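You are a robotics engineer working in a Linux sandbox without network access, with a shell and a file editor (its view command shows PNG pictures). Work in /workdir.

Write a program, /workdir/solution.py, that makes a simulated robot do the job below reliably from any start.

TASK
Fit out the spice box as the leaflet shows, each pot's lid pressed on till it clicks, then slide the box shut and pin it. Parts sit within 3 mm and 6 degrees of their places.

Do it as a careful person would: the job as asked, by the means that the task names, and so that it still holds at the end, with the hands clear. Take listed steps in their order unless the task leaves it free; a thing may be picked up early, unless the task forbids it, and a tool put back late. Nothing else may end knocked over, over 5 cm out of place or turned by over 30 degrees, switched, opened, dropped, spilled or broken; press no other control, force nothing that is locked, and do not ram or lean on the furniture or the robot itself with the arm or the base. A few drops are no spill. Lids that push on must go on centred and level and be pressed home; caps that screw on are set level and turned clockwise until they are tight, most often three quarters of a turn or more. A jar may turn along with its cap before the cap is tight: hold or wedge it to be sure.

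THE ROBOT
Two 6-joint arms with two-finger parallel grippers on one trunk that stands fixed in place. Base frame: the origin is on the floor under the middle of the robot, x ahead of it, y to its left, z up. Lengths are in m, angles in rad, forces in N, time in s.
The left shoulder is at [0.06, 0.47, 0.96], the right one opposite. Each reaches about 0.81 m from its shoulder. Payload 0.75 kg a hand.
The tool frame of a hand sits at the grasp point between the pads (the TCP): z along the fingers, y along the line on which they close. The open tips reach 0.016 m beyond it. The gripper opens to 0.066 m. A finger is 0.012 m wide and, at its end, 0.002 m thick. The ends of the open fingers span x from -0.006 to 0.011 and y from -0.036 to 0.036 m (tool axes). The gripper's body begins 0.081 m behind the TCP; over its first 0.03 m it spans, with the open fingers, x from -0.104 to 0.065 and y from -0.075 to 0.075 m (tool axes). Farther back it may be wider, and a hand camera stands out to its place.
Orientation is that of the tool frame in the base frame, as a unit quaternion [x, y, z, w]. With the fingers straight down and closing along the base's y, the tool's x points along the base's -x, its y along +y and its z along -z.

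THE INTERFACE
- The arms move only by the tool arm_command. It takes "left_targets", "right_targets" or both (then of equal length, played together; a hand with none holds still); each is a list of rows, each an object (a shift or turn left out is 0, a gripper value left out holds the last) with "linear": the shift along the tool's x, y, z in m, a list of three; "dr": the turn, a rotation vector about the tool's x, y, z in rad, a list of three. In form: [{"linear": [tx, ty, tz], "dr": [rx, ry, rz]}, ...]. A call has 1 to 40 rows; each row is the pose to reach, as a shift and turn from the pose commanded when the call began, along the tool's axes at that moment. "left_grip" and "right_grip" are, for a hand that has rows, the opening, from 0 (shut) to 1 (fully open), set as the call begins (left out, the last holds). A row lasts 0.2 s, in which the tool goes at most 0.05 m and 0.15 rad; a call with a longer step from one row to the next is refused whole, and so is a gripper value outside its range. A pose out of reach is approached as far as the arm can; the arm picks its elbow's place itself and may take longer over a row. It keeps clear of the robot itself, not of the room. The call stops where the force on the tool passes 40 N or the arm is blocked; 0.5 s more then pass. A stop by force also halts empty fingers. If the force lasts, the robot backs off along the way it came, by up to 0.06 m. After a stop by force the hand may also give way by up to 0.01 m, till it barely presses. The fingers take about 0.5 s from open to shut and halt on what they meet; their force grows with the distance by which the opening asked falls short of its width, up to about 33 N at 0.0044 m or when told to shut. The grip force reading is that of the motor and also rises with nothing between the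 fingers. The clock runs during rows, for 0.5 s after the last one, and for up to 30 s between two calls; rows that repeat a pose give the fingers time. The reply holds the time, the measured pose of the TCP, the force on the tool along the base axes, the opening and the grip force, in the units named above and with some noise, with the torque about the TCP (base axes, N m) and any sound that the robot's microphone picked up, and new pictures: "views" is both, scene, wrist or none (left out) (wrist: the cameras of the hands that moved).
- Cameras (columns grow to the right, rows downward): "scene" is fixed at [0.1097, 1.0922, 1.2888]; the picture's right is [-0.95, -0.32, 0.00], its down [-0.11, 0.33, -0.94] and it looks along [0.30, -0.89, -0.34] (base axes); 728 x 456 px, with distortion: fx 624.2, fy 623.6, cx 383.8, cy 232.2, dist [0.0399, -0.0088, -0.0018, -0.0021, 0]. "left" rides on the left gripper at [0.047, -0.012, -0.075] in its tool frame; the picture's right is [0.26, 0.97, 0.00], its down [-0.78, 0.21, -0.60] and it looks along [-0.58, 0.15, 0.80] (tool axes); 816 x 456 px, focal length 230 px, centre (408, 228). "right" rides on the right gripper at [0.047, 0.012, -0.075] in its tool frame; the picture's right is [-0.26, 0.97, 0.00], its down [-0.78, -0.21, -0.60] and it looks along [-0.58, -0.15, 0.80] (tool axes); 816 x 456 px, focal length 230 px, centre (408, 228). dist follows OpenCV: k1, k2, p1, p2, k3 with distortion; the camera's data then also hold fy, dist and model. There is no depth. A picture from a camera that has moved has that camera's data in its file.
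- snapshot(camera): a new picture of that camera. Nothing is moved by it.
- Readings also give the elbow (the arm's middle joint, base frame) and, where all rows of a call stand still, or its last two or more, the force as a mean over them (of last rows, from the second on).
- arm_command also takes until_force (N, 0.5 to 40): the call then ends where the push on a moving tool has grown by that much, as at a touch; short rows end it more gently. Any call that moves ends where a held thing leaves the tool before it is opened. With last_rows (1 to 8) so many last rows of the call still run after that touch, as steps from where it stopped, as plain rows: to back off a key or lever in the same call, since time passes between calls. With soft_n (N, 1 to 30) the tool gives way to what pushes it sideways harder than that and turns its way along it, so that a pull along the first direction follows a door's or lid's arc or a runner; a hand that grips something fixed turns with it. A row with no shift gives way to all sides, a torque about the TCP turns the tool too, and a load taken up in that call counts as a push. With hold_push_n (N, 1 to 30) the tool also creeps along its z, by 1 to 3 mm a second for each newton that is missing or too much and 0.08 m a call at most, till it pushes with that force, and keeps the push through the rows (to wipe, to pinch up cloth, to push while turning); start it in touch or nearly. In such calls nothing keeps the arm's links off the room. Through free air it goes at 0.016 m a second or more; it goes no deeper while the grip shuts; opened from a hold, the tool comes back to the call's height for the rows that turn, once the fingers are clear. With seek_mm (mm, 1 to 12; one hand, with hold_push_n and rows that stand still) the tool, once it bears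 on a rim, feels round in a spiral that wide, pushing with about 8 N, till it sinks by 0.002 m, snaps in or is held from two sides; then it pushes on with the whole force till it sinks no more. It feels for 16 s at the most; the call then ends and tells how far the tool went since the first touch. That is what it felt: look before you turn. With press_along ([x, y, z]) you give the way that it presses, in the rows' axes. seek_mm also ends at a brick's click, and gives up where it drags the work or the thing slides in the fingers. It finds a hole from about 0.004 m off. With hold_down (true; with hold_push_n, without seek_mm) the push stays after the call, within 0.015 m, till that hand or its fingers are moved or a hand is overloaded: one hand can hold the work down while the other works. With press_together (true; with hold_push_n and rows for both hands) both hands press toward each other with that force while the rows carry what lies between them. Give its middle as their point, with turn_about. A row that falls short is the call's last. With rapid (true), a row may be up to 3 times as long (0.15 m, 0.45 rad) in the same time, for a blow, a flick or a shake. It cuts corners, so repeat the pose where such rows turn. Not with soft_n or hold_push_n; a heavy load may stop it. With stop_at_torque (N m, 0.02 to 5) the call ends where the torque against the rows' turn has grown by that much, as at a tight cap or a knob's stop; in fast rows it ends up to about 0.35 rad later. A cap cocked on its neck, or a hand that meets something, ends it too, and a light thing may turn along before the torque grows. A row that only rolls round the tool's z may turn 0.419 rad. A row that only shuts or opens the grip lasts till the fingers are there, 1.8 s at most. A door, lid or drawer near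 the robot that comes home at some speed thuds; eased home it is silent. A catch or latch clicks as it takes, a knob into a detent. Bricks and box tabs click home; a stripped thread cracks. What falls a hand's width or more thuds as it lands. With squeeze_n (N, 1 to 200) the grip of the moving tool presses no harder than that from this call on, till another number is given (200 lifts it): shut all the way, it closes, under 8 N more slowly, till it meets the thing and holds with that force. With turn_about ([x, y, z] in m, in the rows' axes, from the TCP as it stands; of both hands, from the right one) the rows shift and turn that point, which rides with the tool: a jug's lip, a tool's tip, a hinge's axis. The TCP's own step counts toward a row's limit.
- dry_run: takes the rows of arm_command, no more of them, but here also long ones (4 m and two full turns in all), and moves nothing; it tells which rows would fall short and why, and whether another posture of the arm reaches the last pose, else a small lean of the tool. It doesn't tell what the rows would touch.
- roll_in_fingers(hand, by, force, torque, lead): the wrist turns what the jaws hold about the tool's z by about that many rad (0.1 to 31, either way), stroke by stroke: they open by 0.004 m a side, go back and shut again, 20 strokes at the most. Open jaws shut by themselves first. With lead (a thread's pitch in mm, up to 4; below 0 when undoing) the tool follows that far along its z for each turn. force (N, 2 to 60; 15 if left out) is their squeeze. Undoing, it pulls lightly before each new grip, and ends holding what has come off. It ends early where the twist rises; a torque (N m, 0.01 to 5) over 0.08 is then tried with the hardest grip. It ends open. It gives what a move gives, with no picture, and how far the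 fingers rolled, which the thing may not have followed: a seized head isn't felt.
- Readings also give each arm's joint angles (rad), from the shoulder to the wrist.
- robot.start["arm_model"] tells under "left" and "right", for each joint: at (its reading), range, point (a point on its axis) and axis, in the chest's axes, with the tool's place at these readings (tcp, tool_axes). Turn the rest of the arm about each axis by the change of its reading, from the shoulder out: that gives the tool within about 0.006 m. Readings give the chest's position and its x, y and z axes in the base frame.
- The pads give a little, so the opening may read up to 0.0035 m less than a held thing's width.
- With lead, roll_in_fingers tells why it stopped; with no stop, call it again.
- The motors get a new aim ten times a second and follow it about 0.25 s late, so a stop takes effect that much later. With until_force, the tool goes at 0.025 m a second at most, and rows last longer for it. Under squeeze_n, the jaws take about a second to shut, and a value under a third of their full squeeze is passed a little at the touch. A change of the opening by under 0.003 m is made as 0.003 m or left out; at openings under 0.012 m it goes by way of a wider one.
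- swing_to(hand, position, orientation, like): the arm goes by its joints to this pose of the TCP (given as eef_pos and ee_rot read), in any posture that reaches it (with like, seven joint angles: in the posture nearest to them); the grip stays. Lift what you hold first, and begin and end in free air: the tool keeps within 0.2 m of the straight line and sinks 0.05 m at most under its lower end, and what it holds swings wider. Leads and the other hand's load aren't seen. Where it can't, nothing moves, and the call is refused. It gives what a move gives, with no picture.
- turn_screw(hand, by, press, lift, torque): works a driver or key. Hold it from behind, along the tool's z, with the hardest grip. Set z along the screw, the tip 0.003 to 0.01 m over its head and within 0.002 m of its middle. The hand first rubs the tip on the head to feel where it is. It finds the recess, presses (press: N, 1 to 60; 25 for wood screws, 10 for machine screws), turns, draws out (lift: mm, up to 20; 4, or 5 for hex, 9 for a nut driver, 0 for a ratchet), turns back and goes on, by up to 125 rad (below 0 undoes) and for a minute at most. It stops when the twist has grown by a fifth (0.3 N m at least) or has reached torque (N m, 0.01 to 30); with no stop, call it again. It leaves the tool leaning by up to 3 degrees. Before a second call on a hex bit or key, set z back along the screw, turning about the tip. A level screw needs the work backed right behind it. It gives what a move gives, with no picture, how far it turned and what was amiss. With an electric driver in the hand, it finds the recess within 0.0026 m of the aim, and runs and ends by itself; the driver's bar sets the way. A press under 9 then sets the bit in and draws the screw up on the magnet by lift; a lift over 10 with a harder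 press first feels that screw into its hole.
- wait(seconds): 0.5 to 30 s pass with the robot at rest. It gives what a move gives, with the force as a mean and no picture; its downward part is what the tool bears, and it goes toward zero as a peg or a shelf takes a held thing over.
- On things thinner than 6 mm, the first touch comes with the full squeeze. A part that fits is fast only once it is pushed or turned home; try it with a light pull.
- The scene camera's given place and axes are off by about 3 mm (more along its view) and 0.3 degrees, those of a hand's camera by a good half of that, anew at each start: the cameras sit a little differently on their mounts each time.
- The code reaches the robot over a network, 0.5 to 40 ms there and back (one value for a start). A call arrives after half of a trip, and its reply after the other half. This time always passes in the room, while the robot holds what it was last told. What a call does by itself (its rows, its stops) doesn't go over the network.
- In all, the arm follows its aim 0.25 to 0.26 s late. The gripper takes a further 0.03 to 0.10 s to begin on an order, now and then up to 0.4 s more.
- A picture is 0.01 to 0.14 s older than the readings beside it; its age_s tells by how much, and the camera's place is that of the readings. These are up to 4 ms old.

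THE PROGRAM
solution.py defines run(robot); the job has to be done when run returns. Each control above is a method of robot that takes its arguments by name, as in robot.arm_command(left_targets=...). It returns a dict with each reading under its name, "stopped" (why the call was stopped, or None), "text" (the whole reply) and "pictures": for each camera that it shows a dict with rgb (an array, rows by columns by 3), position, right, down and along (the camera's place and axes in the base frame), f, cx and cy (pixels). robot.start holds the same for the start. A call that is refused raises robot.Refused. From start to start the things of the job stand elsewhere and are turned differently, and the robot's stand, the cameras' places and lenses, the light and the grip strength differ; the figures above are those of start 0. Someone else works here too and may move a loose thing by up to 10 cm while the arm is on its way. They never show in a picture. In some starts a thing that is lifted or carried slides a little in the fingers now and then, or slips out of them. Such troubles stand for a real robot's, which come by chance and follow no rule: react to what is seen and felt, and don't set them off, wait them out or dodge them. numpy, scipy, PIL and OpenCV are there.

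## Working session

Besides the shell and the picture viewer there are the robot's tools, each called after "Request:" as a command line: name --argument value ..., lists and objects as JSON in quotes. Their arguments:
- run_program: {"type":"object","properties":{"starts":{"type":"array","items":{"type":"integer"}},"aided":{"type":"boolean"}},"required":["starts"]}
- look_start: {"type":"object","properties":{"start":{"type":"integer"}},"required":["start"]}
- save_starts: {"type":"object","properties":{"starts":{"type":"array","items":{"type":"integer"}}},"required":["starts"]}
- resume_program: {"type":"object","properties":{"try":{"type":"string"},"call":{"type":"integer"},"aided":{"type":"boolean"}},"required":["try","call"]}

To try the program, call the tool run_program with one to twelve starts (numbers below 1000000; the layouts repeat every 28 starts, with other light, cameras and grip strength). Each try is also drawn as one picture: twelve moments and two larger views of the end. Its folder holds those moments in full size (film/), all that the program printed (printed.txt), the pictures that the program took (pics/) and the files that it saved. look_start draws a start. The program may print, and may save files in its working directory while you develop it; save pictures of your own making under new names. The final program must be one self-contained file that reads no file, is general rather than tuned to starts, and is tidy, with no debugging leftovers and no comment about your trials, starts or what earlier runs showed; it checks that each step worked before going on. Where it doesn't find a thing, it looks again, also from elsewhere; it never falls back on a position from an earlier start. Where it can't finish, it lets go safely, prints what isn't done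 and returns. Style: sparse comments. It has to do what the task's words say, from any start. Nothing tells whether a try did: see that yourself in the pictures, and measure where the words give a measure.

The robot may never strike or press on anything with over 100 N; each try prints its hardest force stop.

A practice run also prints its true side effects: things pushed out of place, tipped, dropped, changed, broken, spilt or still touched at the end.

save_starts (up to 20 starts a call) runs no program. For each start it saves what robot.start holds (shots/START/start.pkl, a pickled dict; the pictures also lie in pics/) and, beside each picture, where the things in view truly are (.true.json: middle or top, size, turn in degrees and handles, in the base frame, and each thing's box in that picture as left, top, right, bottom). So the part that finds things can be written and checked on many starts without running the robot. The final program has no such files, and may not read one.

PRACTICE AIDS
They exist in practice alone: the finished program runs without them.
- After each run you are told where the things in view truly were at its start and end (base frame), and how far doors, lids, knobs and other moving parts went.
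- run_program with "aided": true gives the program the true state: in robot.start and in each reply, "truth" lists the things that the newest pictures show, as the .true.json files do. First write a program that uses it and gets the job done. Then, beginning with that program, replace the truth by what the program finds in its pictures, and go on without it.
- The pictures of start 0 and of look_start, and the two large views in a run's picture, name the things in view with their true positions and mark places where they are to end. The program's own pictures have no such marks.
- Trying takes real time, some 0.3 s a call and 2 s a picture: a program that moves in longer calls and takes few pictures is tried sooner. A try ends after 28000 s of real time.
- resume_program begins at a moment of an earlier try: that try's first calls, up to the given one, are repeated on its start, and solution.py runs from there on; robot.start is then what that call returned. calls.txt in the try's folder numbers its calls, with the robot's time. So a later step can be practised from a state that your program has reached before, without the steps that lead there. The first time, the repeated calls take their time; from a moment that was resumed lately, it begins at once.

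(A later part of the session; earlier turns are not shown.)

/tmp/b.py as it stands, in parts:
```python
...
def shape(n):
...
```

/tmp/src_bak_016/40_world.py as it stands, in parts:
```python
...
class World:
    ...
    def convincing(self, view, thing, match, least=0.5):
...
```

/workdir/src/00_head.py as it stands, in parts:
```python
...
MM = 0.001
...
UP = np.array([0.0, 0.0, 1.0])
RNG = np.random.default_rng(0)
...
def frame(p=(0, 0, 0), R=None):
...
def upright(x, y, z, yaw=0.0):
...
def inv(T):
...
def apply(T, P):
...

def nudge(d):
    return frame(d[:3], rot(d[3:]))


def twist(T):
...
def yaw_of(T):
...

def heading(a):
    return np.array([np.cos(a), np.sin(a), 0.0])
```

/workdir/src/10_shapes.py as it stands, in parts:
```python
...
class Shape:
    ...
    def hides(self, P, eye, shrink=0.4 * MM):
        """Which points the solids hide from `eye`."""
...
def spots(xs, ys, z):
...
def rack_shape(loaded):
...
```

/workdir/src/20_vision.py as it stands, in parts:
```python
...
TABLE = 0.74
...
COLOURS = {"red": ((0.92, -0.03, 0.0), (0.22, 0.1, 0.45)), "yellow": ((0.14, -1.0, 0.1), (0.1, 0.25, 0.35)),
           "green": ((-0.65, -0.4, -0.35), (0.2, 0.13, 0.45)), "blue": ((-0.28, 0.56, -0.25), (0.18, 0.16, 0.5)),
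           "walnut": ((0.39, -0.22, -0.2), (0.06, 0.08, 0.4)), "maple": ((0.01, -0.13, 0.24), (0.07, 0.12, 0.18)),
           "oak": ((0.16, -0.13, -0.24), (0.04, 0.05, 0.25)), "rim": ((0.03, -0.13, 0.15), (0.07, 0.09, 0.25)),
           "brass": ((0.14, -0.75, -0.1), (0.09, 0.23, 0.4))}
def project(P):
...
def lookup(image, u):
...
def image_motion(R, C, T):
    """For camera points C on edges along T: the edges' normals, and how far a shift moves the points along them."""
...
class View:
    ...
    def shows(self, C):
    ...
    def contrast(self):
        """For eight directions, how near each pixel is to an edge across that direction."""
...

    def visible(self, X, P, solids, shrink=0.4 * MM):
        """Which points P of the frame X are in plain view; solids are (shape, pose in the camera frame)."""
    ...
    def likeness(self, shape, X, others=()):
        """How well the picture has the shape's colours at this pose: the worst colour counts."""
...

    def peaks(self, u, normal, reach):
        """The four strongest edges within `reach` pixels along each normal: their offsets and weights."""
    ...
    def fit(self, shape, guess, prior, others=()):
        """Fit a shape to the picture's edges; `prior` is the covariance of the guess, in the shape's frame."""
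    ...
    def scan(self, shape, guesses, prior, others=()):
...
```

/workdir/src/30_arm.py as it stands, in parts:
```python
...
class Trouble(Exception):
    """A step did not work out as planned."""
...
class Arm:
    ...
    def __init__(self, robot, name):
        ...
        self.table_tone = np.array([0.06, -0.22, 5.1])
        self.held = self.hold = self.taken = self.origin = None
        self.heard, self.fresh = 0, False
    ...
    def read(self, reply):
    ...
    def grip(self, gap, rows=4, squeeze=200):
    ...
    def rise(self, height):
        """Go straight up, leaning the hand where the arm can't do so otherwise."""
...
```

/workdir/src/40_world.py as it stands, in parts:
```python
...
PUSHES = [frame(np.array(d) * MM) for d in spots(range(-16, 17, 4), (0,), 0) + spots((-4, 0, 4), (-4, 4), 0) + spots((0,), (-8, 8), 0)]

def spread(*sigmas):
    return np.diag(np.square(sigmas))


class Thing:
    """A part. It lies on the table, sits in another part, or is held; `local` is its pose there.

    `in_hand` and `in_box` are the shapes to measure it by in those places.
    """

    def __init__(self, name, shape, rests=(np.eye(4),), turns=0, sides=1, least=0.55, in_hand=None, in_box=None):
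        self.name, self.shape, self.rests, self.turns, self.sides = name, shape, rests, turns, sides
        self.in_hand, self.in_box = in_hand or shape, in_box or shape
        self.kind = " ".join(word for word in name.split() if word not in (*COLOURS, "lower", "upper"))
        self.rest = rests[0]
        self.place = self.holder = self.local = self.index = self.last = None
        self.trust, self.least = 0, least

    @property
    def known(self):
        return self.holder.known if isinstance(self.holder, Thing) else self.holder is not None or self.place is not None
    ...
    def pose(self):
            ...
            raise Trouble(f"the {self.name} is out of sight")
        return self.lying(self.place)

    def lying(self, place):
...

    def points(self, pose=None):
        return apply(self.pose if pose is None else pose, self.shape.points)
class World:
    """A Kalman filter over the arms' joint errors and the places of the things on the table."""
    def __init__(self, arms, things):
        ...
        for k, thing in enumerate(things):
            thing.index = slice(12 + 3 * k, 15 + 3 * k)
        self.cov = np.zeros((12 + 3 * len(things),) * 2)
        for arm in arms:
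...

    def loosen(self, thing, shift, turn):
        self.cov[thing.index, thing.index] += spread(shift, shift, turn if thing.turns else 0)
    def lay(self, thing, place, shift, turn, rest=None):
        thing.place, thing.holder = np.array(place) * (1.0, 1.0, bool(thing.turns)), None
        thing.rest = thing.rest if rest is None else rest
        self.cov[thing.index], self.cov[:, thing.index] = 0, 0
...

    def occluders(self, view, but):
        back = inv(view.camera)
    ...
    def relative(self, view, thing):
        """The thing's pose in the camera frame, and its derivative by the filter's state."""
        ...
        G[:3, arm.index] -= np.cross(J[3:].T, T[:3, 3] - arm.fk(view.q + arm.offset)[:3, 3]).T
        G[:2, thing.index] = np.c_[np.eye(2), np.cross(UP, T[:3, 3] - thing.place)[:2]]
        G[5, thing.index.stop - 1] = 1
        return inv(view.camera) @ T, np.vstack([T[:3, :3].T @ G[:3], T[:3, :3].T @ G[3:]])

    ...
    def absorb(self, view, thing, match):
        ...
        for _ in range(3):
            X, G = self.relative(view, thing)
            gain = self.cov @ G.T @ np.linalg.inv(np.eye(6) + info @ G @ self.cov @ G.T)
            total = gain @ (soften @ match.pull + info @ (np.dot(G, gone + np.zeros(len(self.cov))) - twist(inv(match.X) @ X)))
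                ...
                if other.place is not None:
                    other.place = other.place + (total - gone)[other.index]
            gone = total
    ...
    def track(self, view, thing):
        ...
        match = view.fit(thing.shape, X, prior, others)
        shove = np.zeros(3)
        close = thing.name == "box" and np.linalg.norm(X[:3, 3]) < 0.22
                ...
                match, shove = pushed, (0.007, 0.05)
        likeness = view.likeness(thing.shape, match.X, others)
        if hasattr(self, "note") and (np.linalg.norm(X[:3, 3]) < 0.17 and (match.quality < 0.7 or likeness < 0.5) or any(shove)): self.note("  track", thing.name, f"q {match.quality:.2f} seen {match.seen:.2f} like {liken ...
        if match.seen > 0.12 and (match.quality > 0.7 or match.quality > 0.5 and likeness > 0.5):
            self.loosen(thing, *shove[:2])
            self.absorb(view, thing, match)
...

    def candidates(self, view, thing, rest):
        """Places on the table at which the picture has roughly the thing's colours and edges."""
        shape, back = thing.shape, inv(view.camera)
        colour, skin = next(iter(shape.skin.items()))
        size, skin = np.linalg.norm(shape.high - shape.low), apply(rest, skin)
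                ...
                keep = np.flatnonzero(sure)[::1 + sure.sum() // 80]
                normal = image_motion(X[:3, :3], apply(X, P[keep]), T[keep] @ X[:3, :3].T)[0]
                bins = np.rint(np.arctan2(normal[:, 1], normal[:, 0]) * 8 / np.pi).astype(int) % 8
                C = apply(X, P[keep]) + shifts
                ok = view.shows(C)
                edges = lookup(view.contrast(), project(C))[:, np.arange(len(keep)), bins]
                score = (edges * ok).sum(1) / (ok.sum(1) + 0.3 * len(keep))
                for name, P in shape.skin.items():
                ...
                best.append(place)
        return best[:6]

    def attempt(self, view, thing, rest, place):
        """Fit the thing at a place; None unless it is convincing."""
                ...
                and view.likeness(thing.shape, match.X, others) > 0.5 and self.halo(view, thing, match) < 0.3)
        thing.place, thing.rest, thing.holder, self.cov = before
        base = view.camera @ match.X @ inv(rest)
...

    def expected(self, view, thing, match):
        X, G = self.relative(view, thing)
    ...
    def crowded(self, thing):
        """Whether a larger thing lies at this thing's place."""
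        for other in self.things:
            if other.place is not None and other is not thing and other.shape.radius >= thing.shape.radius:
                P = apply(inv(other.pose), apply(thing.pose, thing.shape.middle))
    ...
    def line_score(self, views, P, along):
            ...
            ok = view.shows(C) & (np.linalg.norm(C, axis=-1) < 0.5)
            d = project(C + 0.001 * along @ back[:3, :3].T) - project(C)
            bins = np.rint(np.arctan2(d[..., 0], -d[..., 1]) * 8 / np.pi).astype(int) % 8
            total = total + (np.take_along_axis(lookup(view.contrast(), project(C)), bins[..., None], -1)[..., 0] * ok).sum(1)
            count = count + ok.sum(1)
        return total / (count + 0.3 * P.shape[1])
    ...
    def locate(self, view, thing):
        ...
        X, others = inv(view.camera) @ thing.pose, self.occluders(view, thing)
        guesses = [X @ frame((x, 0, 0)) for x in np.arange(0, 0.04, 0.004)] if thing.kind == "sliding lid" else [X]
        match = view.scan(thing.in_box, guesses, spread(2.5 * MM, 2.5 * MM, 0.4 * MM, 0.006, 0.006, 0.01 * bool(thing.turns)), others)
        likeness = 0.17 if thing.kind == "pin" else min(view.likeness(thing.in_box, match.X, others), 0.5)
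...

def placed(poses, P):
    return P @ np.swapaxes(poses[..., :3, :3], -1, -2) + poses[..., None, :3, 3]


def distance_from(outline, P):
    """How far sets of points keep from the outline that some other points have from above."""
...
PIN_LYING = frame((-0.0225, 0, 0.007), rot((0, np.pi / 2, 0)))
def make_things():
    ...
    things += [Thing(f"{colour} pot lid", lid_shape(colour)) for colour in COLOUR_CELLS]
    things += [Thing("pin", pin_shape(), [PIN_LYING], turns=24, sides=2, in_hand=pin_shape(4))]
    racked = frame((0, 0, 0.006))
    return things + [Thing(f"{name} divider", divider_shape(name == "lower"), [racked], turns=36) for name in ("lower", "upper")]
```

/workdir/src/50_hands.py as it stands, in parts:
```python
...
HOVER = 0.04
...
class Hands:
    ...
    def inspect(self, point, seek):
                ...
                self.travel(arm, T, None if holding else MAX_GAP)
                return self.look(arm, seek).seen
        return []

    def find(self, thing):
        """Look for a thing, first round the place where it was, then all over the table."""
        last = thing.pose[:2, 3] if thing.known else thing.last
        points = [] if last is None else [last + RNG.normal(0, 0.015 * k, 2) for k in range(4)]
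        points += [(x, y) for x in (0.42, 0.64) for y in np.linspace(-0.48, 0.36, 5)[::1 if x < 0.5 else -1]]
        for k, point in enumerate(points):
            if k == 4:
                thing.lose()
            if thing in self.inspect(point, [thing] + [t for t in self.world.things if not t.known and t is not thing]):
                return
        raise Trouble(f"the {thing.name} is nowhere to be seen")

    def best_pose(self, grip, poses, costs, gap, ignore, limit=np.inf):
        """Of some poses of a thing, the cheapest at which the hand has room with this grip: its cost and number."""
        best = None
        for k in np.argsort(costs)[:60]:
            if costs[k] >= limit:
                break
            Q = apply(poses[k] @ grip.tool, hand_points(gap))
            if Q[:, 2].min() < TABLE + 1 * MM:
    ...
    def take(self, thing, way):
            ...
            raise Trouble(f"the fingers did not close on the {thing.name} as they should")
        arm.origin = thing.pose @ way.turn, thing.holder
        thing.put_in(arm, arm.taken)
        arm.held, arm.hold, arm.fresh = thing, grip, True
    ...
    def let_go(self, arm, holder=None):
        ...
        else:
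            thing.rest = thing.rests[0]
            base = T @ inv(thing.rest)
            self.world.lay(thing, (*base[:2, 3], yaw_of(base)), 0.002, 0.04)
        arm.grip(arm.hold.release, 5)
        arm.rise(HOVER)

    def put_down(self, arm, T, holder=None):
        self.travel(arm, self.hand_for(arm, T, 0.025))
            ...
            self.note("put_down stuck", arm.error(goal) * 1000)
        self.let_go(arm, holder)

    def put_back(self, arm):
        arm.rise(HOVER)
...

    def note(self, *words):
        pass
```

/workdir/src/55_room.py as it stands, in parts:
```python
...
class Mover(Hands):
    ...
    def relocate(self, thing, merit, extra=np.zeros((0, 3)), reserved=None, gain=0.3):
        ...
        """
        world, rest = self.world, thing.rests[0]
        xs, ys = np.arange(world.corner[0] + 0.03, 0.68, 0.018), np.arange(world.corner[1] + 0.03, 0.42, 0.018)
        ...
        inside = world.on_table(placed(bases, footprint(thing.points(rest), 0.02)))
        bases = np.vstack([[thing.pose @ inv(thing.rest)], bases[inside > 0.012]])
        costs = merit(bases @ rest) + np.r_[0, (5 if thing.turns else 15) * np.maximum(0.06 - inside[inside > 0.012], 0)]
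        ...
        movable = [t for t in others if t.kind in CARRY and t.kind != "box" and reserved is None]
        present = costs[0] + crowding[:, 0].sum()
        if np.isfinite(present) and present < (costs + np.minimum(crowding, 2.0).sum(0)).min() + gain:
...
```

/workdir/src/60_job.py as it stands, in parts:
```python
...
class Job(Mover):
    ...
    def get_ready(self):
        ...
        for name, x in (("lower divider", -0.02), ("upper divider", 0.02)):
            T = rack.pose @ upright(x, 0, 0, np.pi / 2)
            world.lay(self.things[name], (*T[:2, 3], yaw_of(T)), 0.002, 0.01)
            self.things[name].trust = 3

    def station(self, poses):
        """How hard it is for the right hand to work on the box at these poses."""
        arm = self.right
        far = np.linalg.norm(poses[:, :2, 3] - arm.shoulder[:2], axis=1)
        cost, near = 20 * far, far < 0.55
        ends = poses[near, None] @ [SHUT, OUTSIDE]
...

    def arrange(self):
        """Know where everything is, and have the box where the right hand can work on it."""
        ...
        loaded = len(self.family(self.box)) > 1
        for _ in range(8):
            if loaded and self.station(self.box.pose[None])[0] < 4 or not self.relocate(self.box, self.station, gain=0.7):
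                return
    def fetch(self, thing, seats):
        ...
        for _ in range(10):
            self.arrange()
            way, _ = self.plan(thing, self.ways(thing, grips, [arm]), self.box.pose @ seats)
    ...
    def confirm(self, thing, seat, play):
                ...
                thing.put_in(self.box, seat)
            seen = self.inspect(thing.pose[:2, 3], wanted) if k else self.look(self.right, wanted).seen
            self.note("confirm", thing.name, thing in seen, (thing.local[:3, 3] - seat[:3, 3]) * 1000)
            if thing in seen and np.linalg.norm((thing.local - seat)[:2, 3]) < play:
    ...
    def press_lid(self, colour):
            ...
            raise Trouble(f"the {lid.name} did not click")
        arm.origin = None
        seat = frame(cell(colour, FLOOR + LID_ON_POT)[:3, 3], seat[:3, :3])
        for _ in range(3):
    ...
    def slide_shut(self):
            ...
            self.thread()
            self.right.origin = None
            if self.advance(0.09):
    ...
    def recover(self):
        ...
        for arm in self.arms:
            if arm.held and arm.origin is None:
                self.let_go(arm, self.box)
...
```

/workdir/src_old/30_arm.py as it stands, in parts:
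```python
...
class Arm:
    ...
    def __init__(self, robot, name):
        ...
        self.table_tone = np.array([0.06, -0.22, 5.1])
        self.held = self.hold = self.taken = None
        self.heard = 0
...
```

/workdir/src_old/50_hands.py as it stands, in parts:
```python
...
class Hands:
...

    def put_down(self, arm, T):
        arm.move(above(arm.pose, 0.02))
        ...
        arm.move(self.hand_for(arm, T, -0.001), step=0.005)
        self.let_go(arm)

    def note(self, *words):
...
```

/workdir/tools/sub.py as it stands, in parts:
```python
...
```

View /workdir/v/a.png

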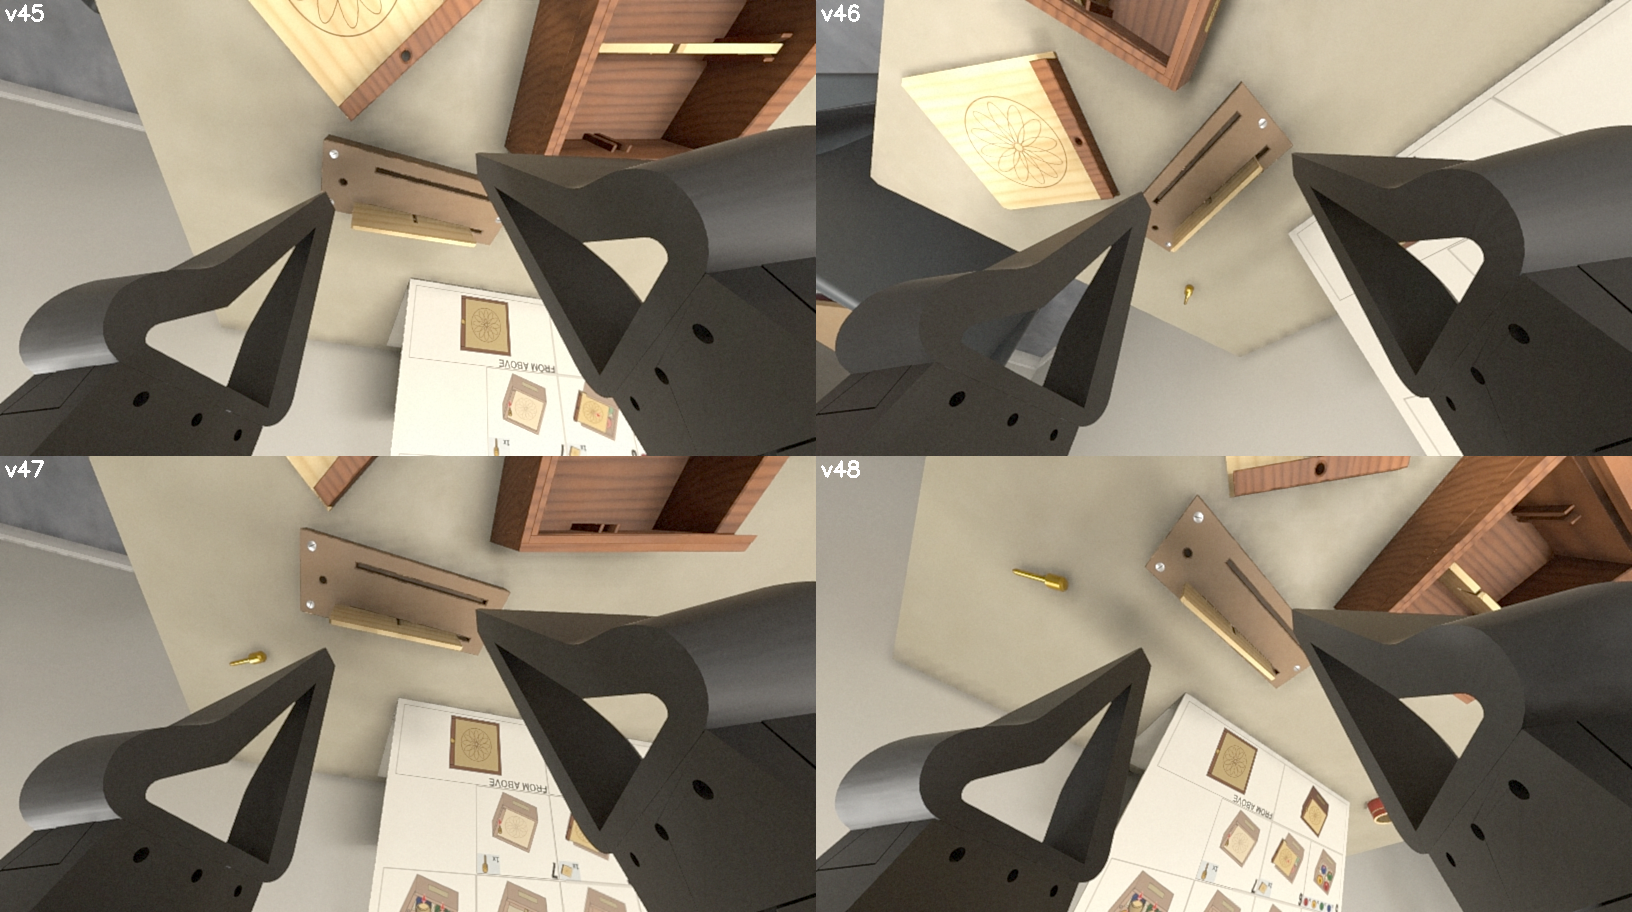

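```bash
cd /workdir && cp -r src src_022 && cat > /tmp/e1.py <<'E'
exec(open('/workdir/tools/sub.py').read())
# ---- head
sub('00','''def nudge(d):''','''def placed(poses, P):
    return P @ np.swapaxes(poses[..., :3, :3], -1, -2) + poses[..., None, :3, 3]


def nudge(d):''')
sub('00','''def heading(a):''','''def moved(T, d):
    """Poses shifted and turned, along the base axes and about their own origins."""
    T = np.array(T)
    T[..., :3, :3] = Rotation.from_rotvec(d[..., 3:]).as_matrix() @ T[..., :3, :3]
    T[..., :3, 3] += d[..., :3]
    return T


def heading(a):''')
cut('40','def placed(poses, P):','def distance_from','')
# ---- vision
sub('20','''    def visible(self, X, P, solids''','''    def edginess(self, C, along):
        """How near the camera points C are to edges that run in the directions `along`."""
        u = project(C)
        d = project(C + 0.001 * along) - u
        bins = np.rint(np.arctan2(d[..., 0], -d[..., 1]) * 8 / np.pi).astype(int) % 8
        return np.take_along_axis(lookup(self.contrast(), u), bins[..., None], -1)[..., 0]

    def visible(self, X, P, solids''')
sub('20','''    def peaks(self, u''','''    def resemblance(self, shape, X, others):
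        """Roughly how well the picture has the shape's edges and colours at each of many poses."""
        eyes = np.linalg.inv(X)[:, :3, 3]

        def shown(P):
            hidden = shape.hides(np.tile(P, (len(X), 1)), np.repeat(eyes, len(P), 0))
            return (self.visible(np.eye(4), placed(X, P).reshape(-1, 3), others) & ~hidden).reshape(len(X), -1)

        some = np.flatnonzero(shape.sure)[::1 + shape.sure.sum() // 70]
        P, ok = shape.points[some], shown(shape.points[some])
        edges = self.edginess(placed(X, P), placed(X, shape.tangents[some]) - X[:, None, :3, 3])
        score = 0.1 + (edges * ok).sum(1) / (ok.sum(1) + 0.2 * len(P))
        for colour, P in shape.skin.items():
            ok = shown(P) | (colour == "brass")
            score *= 0.15 + (lookup(self.colour(colour), project(placed(X, P))) * ok).sum(1) / (ok.sum(1) + 0.5)
        return score

    def peaks(self, u''')
# ---- things
cut('40','class Thing:','    @property\n    def known','''class Thing:
    """A part. It lies at a `place`, or else a `holder` (another part or a hand) has it at the pose `local`.

    `rest` is how it lies on the table, unless it is `perched`; `in_hand` and `in_box` are the shapes to measure it by there.
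    """

    def __init__(self, name, shape, rest=np.eye(4), turns=0, sides=1, least=0.55, in_hand=None, in_box=None):
        self.name, self.shape, self.rest, self.turns, self.sides = name, shape, rest, turns, sides
        self.in_hand, self.in_box = in_hand or shape, in_box or shape
        self.kind = " ".join(word for word in name.split() if word not in (*COLOURS, "lower", "upper"))
        self.place = self.holder = self.local = self.index = self.last = self.home = None
        self.trust, self.least, self.perched = 0, least, False

''')
cut('40','        return self.lying(self.place)','    def points(self','''        return self.place

    def settled(self, T):
        """The pose on the table that is nearest to T."""
        base = T @ inv(self.rest)
        return upright(*base[:2, 3], TABLE, yaw_of(base) * bool(self.turns)) @ self.rest

    def put_in(self, holder, local):
        self.holder, self.local, self.place, self.perched = holder, local, None, False

    def lose(self):
        self.last = self.pose if self.known else self.last
        self.holder = self.place = None

''')
sub('40','''slice(12 + 3 * k, 15 + 3 * k)
        self.cov = np.zeros((12 + 3 * len(things),) * 2)''','''slice(12 + 6 * k, 18 + 6 * k)
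        self.cov = np.zeros((12 + 6 * len(things),) * 2)''')
cut('40','    def loosen(self','    def occluders','''    def freedom(self, thing, shift, turn):
        """Covariance of the motions that a thing can make where it lies."""
        C = spread(shift, shift, shift * thing.perched, turn * thing.perched, turn * thing.perched, turn)
        if not thing.turns:
            C[3:, 3:] -= C[3:, 3:] @ np.outer(*[thing.place[:3, 2]] * 2)
        return C

    def loosen(self, thing, shift, turn):
        if thing.place is not None:
            self.cov[thing.index, thing.index] += self.freedom(thing, shift, turn)

    def lay(self, thing, T, shift, turn, perched=False):
        thing.place, thing.holder, thing.perched = T if perched else thing.settled(T), None, perched
        self.cov[thing.index], self.cov[:, thing.index] = 0, 0
        self.loosen(thing, shift, turn)

''')
sub('40','''        G[:2, thing.index] = np.c_[np.eye(2), np.cross(UP, T[:3, 3] - thing.place)[:2]]
        G[5, thing.index.stop - 1] = 1
''','''        G[:, thing.index] = np.eye(6)
''')
sub('40','other.place = other.place + (total - gone)[other.index]','other.place = moved(other.place, (total - gone)[other.index])')
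cut('40','        shove = np.zeros(3)','        likeness = view.likeness','''        shove = 0, 0
        close = thing.name == "box" and np.linalg.norm(X[:3, 3]) < 0.22
        if match.quality < (0.87 if close else 0.8) and match.seen > (0.24 if close else 0.3):
            own = G[:, thing.index] @ self.freedom(thing, *((0.0015, 0.025) if close else (0.005, 0.05))) @ G[:, thing.index].T
            pushed = view.scan(thing.shape, X @ PUSHES if close else [X], prior + own, others)
            if pushed.quality > max(match.quality + (0.06 if close else 0.1), thing.least):
                match, shove = pushed, (0.007, 0.05)
''')
sub('40','*shove[:2]','*shove')
sub('40','''    def candidates(self, view, thing, rest):''','''    def candidates(self, view, thing):''')
sub('40','''        shape, back = thing.shape, inv(view.camera)
        colour''','''        shape, rest, back = thing.shape, thing.rest, inv(view.camera)
        colour''')
cut('40','''                normal = image_motion(X[:3, :3], apply(X, P[keep])''','''                score = (edges * ok)''','''                C = apply(X, P[keep]) + shifts
                edges, ok = view.edginess(C, T[keep] @ X[:3, :3].T), view.shows(C)
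''')
sub('40','        return best[:6]','        return [upright(x, y, TABLE, yaw) @ rest for x, y, yaw in best[:6]]')
cut('40','    def attempt(self','        X, G = self.relative(view, thing)\n        prior, ray','''    def attempt(self, view, thing, T):
        """Fit the thing on the table near a pose; None unless it is convincing."""
        before = thing.place, thing.perched, thing.holder, self.cov.copy()
        self.lay(thing, T, 0.03, 0.09)
''')
cut('40','        thing.place, thing.rest, thing.holder, self.cov = before','    def expected','''        thing.place, thing.perched, thing.holder, self.cov = before
        return match if good else None

    def search(self, view, thing):
        """Look for a thing on the table anywhere in the picture."""
        def best(poses):
            return max(filter(None, (self.attempt(view, thing, T) for T in poses)), key=lambda match: match.quality, default=None)

        match = best(self.candidates(view, thing))
        if match is None:
            return False
        base = view.camera @ match.X @ inv(thing.rest)
        other = best(base @ upright(0, 0, 0, 2 * np.pi * k / thing.sides) @ thing.rest for k in range(1, thing.sides))
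        match = other if other and other.quality > match.quality else match
        if thing.place is None or thing.perched or not self.expected(view, thing, match):
            self.lay(thing, view.camera @ match.X, 0.03, 0.5)
        self.absorb(view, thing, match)
        return True

    def trace(self, views, thing):
        """Look in several pictures for a thing that fell from its last known pose, however it came to rest."""
        return False

''')
sub('40','''        """Whether a larger thing lies at this thing's place."""
        for other in self.things:
            if other.place is not None and other is not thing and other.shape''','''        """Whether a larger thing lies at this thing's place on the table."""
        for other in self.things:
            if other.place is not None and other is not thing and not thing.perched and other.shape''')
sub('40','''            d = project(C + 0.001 * along @ back[:3, :3].T) - project(C)
            bins = np.rint(np.arctan2(d[..., 0], -d[..., 1]) * 8 / np.pi).astype(int) % 8
            total = total + (np.take_along_axis(lookup(view.contrast(), project(C)), bins[..., None], -1)[..., 0] * ok).sum(1)
''','''            total = total + (view.edginess(C, along @ back[:3, :3].T) * ok).sum(1)
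''')
sub('40','[PIN_LYING], turns','PIN_LYING, turns')
sub('40','[racked], turns','racked, turns')
sub('40','''        guesses = [X @ frame((x, 0, 0)) for x in np.arange(0, 0.04, 0.004)] if thing.kind == "sliding lid" else [X]
''','''        guesses = [X @ frame(np.array(d) * MM) for d in STRAYS.get(thing.kind, [(0, 0, 0)])]
''')
sub('40','''

def spread(''','''STRAYS = {"sliding lid": spots(range(0, 40, 4), (0,), 0), "pot": spots((0, -3.5, 3.5), (0, -3.5, 3.5), 0)}


def spread(''')
# ---- arm
sub('30','self.held = self.hold = self.taken = self.origin = None','self.held = self.hold = self.taken = None')
# ---- hands
sub('50','''                return self.look(arm, seek).seen
        return []
''','''                return self.look(arm, seek)
        raise Trouble("no hand can look at that place")
''')
cut('50','    def find(self, thing):','    def best_pose','''    def find(self, thing):
        """Look for a thing, first round the place where it was, then all over the table."""
        def look_at(point):
            return self.inspect(point, [thing] + [t for t in self.world.things if not t.known and t is not thing])

        last, views = thing.pose if thing.known else thing.last, []
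        for k in range(0 if last is None else 4):
            views.append(look_at(apply(last, thing.shape.middle)[:2] + RNG.normal(0, 0.01 * k, 2)))
            if thing in views[-1].seen:
                return
        thing.lose()
        if views and self.world.trace(views, thing):
            return
        for x, y in spots((0.42,), np.linspace(-0.48, 0.36, 5), 0) + spots((0.64,), np.linspace(0.36, -0.48, 5), 0):
            if thing in look_at((x, y)).seen:
                return
        raise Trouble(f"the {thing.name} is nowhere to be seen")

'''.replace('for x, y in spots','for x, y, _ in spots'))
sub('50','''        arm.origin = thing.pose @ way.turn, thing.holder
''','''        if thing.place is not None and not thing.perched:
            thing.home = thing.pose
''')
cut('50','''            thing.rest = thing.rests[0]''','''        arm.grip(arm.hold.release''','''            self.world.lay(thing, T, 0.002, 0.04)
''')
sub('50','def put_down(self, arm, T, holder=None):','def put_down(self, arm, T):')
sub('50','        self.let_go(arm, holder)\n','        self.let_go(arm)\n')
cut('50','    def put_back(self','    def note(self','''    def best_goal(self, arm, goals):
        """The number of the goal to which the held thing is best carried, if any."""
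        return self.plan(arm.held, [Way(0, arm, arm.hold, None)], goals)[1]

    def put_back(self, arm):
        arm.rise(HOVER)
        self.look(arm)
        goals = arm.held.home @ arm.hold.turns
        self.put_down(arm, goals[self.best_goal(arm, goals) or 0])

''')
# ---- room
sub('55','world, rest = self.world, thing.rests[0]','world, rest = self.world, thing.rest')
sub('55','[thing.pose @ inv(thing.rest)]','[thing.pose @ inv(rest)]')
sub('55','present = costs[0] + crowding[:, 0].sum()','present = np.inf if thing.perched else costs[0] + crowding[:, 0].sum()')
# ---- job
sub('60','''            T = rack.pose @ upright(x, 0, 0, np.pi / 2)
            world.lay(self.things[name], (*T[:2, 3], yaw_of(T)), 0.002, 0.01)
''','''            world.lay(self.things[name], rack.pose @ upright(x, 0, 0, np.pi / 2), 0.002, 0.01)
''')
cut('60','    def arrange(self)','        for _ in range(8):\n            if loaded','''    def arrange(self, wanted):
        """Know where everything is, put down what has fallen, and have the box where the right hand can work on it."""
        for thing in self.world.things:
            if not thing.known:
                self.find(thing)
        for thing in self.loose():
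            if thing.perched and thing is not wanted:
                self.stow(thing, None)
        loaded = len(self.family(self.box)) > 1 or wanted.perched
''')
sub('60','self.arrange()','self.arrange(thing)')
sub('60','thing.rests[0]','thing.rest')
sub('60','''        arm = self.right
        _, k = self.plan(arm.held, [Way(0, arm, arm.hold, None)], self.box.pose @ seats)
''','''        k = self.best_goal(self.right, self.box.pose @ seats)
''')
sub('60','''            seen = self.inspect(thing.pose[:2, 3], wanted) if k else self.look(self.right, wanted).seen
''','''            seen = (self.inspect(thing.pose[:2, 3], wanted) if k else self.look(self.right, wanted)).seen
''')
sub('60','        arm.origin = None\n','        lid.home = None\n')
sub('60','self.right.origin = None','cover.home = None')
sub('60','if arm.held and arm.origin is None:','if arm.held and arm.held.home is None:')
E
python3 /tmp/e1.py && grep -n "origin\|rests\|\.place" src/*.py tools/dev.py | cut -c1-170
```

```text
src/00_head.py:76:    """Poses shifted and turned, along the base axes and about their own origins."""
src/40_world.py:22:        self.place = self.holder = self.local = self.index = self.last = self.home = None
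src/40_world.py:27:        return self.holder.known if isinstance(self.holder, Thing) else self.holder is not None or self.place is not None
src/40_world.py:33:        if self.place is None:
src/40_world.py:35:        return self.place
src/40_world.py:43:        self.holder, self.local, self.place, self.perched = holder, local, None, False
src/40_world.py:47:        self.holder = self.place = None
src/40_world.py:75:            C[3:, 3:] -= C[3:, 3:] @ np.outer(*[thing.place[:3, 2]] * 2)
src/40_world.py:79:        if thing.place is not None:
src/40_world.py:83:        thing.place, thing.holder, thing.perched = T if perched else thing.settled(T), None, perched
src/40_world.py:120:                if other.place is not None:
src/40_world.py:121:                    other.place = moved(other.place, (total - gone)[other.index])
src/40_world.py:197:        before = thing.place, thing.perched, thing.holder, self.cov.copy()
src/40_world.py:208:        thing.place, thing.perched, thing.holder, self.cov = before
src/40_world.py:222:        if thing.place is None or thing.perched or not self.expected(view, thing, match):
src/40_world.py:254:            if other.place is not None and other is not thing and not thing.perched and other.shape.radius >= thing.shape.radius:
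src/40_world.py:316:            share = self.in_view(view, thing) if thing.place is not None else 0
src/40_world.py:324:                thing.trust -= int(share > 0.8 or thing.place is not None and self.crowded(thing))
src/40_world.py:356:    origin, cell = np.array([0.1, -0.85]), 0.002
src/40_world.py:358:    cv2.fillConvexPoly(free, cv2.convexHull(np.int32(np.rint((outline[:, :2] - origin) / cell))), 0)
src/40_world.py:359:    return lookup(cv2.distanceTransform(free, cv2.DIST_L2, 5) * cell, (P[..., :2] - origin) / cell).min(-1)
src/50_hands.py:230:        if thing.place is not None and not thing.perched:
src/55_room.py:34:        return [t for t in self.world.things if t.kind in CARRY and t.place is not None]
src/55_room.py:61:        others = [t for t in world.things if t.place is not None and t is not thing]
src/60_job.py:119:        self.note("rel", self.offset(seat) * 1000, self.box in view.seen, self.box.place * 1000)
tools/dev.py:36:      things={t.name:pack(t,('shape','rests','least','turns','sides','in_hand','in_box')) for t in H.world.things},arms={a.name:pack(a,('robot',))|{'reply
```

```bash
cd /workdir && cat > /tmp/e2.py <<'E'
exec(open('/workdir/tools/sub.py').read())
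sub('50','''        if thing.place is not None and not thing.perched:
            thing.home = thing.pose
''','''        if thing.home is None or thing.place is not None and not thing.perched:
            thing.home = thing.settled(thing.pose)
''')
sub('60',', self.box.place * 1000)',', twist(self.box.pose)[[0, 1, 5]] * 1000)')
sub('40','''however it came to rest."""
        return False
''','''however it came to rest."""
        shape, centre = thing.shape, frame(thing.shape.middle)
        scenes = [(view, inv(view.camera), self.occluders(view, thing)) for view in views]
        corners = shape.points[::1 + len(shape.points) // 30]

        def rate(poses):
            poses = poses @ inv(centre)
            sunk = np.maximum(TABLE - 2 * MM - placed(poses, corners)[..., 2].min(1), 0)
            return np.mean([view.resemblance(shape, back @ poses, others) for view, back, others in scenes], 0) * np.exp(-sunk / 0.003)

        start = thing.last @ centre
        steps = RNG.normal(size=(6000, 6)) * (0.02, 0.02, 0, 0.3, 0.3, 0.6) * RNG.choice((0.3, 1, 3), (6000, 1))
        steps[:, 2] = RNG.uniform(TABLE - start[2, 3], 0.005, 6000)
        poses = moved(np.tile(start, (6000, 1, 1)), steps)
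        scores = rate(poses)
        best = np.argsort(-scores)[:150]
        poses, scores = poses[best], scores[best]
        for size in np.geomspace(0.008, 0.001, 24):
            n = 1500 // len(poses)
            steps = RNG.normal(size=(len(poses), n, 6)) * (RNG.random((len(poses), n, 6)) < 0.6) * size
            steps[..., 3:] *= 2.5 / np.linalg.norm(shape.high - shape.low)
            tried = moved(np.repeat(poses, n, 0), (steps * (np.arange(n) > 0)[:, None]).reshape(-1, 6))
            rated = rate(tried).reshape(-1, n)
            best = np.argsort(-rated.max(1))[:max(len(poses) * 7 // 8, 8)]
            poses, scores = tried[best * n + rated.argmax(1)[best]], rated.max(1)[best]
        found = []
        for T, score in zip(poses @ inv(centre), scores):
            matches = [view.fit(shape, back @ T, spread(*[2 * MM] * 3, *[0.04] * 3), others) for view, back, others in scenes]
            found.append((np.mean([m.quality for m in matches]), score, T, matches))
        return found
''')
E
python3 /tmp/e2.py; export OMP_NUM_THREADS=1 OPENBLAS_NUM_THREADS=1; cat > /tmp/t1.py <<'E'
exec(open('/workdir/tools/dv.py').read())
run,name,k0=sys.argv[1],sys.argv[2],int(sys.argv[3])
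st,L,V,th=devviews(run); th['rack'].shape=rack_shape(False)
views=V[k0+1:k0+5]; w=World([views[0].arm],list(th.values())); thing=th[name]
w.occluders=lambda v,but:[(th[n].shape,X) for n,X in v.d['X'].items() if n!=but.name]
a=V[k0].arm; local=a.mount@V[k0].d['X'][name]
n=[i for i,(t,d,c) in enumerate(L) if d['stopped']][0]; a.read(L[n][1]); thing.last=a.pose@local
t0=time.time(); F=w.trace(views,thing); print(time.time()-t0, twist(thing.last)*1000)
for q,s,T,ms in F: print('%.2f %.2f'%(q,s),np.round(twist(T)*1000),[round(m.quality,2) for m in ms],[round(m.seen,2) for m in ms],[round(v.likeness(thing.shape,m.X,w.occluders(v,thing)),2) for v,m in zip(views,ms)])
q,s,T,ms=max(F,key=lambda f:f[0])
save('a',grid([draw(v,[(thing.shape,inv(v.camera)@T)],2,.7,crop=(project(apply(m.X,thing.shape.middle)),560,420),mask=False) for v,m in zip(views,ms)],2))
E
python3 /tmp/t1.py 022_start133 "upper divider" 44; cp v/a.png v/b.png; python3 /tmp/t1.py 022_start135 "sliding lid" 157; python3 -c "
import cv2,numpy as np
a,b=cv2.imread('v/a.png'),cv2.imread('v/b.png'); cv2.imwrite('v/a.png',cv2.resize(np.hstack([a,b]),None,fx=.75,fy=.75,interpolation=cv2.INTER_AREA))"
```

```text
29.792957544326782 [ 580.64 -353.7   825.45   -4.25   -2.3  1587.17]
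0.92 0.71 [ 598. -369.  752. -420. -190. 1541.] [np.float64(0.88), np.float64(0.95), np.float64(0.95), np.float64(0.9)] [np.float64(0.74), np.float64(0.91), np.float64(0.81), np.float64(0.83)] [np.float32(0.98), np.float32(0.97), np.float32(0.96), np.float32(0.99)]
0.92 0.71 [ 599. -369.  751. -418. -186. 1545.] [np.float64(0.88), np.float64(0.95), np.float64(0.94), np.float64(0.9)] [np.float64(0.73), np.float64(0.9), np.float64(0.78), np.float64(0.83)] [np.float32(0.98), np.float32(0.97), np.float32(0.97), np.float32(0.99)]
0.89 0.70 [ 598. -371.  753. -475. -139. 1517.] [np.float64(0.8), np.float64(0.94), np.float64(0.94), np.float64(0.86)] [np.float64(0.77), np.float64(0.92), np.float64(0.83), np.float64(0.83)] [np.float32(0.98), np.float32(0.97), np.float32(0.97), np.float32(0.99)]
0.90 0.70 [ 599. -369.  751. -435. -186. 1542.] [np.float64(0.88), np.float64(0.93), np.float64(0.94), np.float64(0.87)] [np.float64(0.73), np.float64(0.92), np.float64(0.78), np.float64(0.81)] [np.float32(0.98), np.float32(0.97), np.float32(0.97), np.float32(0.99)]
0.89 0.70 [ 598. -371.  754. -478. -128. 1521.] [np.float64(0.82), np.float64(0.94), np.float64(0.94), np.float64(0.86)] [np.float64(0.79), np.float64(0.92), np.float64(0.84), np.float64(0.85)] [np.float32(0.98), np.float32(0.97), np.float32(0.97), np.float32(0.99)]
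0.92 0.70 [ 598. -368.  752. -387. -211. 1562.] [np.float64(0.88), np.float64(0.94), np.float64(0.95), np.float64(0.9)] [np.float64(0.73), np.float64(0.91), np.float64(0.79), np.float64(0.83)] [np.float32(0.98), np.float32(0.97), np.float32(0.96), np.float32(0.99)]
0.92 0.70 [ 600. -368.  750. -381. -225. 1560.] [np.float64(0.88), np.float64(0.94), np.float64(0.94), np.float64(0.91)] [np.float64(0.73), np.float64(0.9), np.float64(0.73), np.float64(0.81)] [np.float32(0.98), np.float32(0.97), np.float32(0.97), np.float32(0.99)]
0.85 0.66 [ 584. -368.  750.  -86.   85. 1574.] [np.float64(0.84), np.float64(0.85), np.float64(0.86), np.float64(0.84)] [np.float64(0.77), np.float64(0.77), np.float64(0.76), np.float64(0.75)] [np.float32(0.98), np.float32(0.97), np.float32(0.97), np.float32(0.99)]
30.236469268798828 [ 377.55 -116.71  821.94    0.61    5.62 2583.14]
0.71 0.68 [ 391. -155.  809.  -24.    1. 2765.] [np.float64(0.75), np.float64(0.71), np.float64(0.69), np.float64(0.68)] [np.float64(0.76), np.float64(0.82), np.float64(0.83), np.float64(0.82)] [np.float32(0.99), np.float32(0.8), np.float32(0.71), np.float32(0.96)]
0.71 0.67 [ 392. -155.  809.  -10.    0. 2763.] [np.float64(0.75), np.float64(0.71), np.float64(0.69), np.float64(0.68)] [np.float64(0.76), np.float64(0.82), np.float64(0.84), np.float64(0.82)] [np.float32(0.99), np.float32(0.8), np.float32(0.71), np.float32(0.96)]
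0.71 0.67 [ 392. -155.  809.  -12.   -2. 2764.] [np.float64(0.75), np.float64(0.71), np.float64(0.69), np.float64(0.68)] [np.float64(0.76), np.float64(0.82), np.float64(0.84), np.float64(0.82)] [np.float32(0.99), np.float32(0.8), np.float32(0.71), np.float32(0.96)]
0.71 0.67 [ 391. -155.  809.  -20.    2. 2766.] [np.float64(0.75), np.float64(0.71), np.float64(0.69), np.float64(0.68)] [np.float64(0.76), np.float64(0.82), np.float64(0.83), np.float64(0.82)] [np.float32(0.99), np.float32(0.8), np.float32(0.71), np.float32(0.96)]
0.71 0.67 [ 391. -155.  809.  -14.   22. 2770.] [np.float64(0.75), np.float64(0.71), np.float64(0.69), np.float64(0.68)] [np.float64(0.76), np.float64(0.82), np.float64(0.84), np.float64(0.82)] [np.float32(0.99), np.float32(0.82), np.float32(0.71), np.float32(0.96)]
0.71 0.67 [ 392. -155.  809.  -11.    8. 2767.] [np.float64(0.75), np.float64(0.71), np.float64(0.69), np.float64(0.68)] [np.float64(0.76), np.float64(0.82), np.float64(0.84), np.float64(0.82)] [np.float32(0.99), np.float32(0.8), np.float32(0.71), np.float32(0.96)]
0.71 0.67 [ 392. -155.  809.  -22.    5. 2765.] [np.float64(0.75), np.float64(0.71), np.float64(0.69), np.float64(0.68)] [np.float64(0.76), np.float64(0.82), np.float64(0.83), np.float64(0.82)] [np.float32(0.99), np.float32(0.82), np.float32(0.71), np.float32(0.96)]
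0.71 0.67 [ 392. -155.  808.  -14.   13. 2766.] [np.float64(0.75), np.float64(0.71), np.float64(0.69), np.float64(0.68)] [np.float64(0.76), np.float64(0.82), np.float64(0.84), np.float64(0.82)] [np.float32(0.99), np.float32(0.82), np.float32(0.71), np.float32(0.96)]
```

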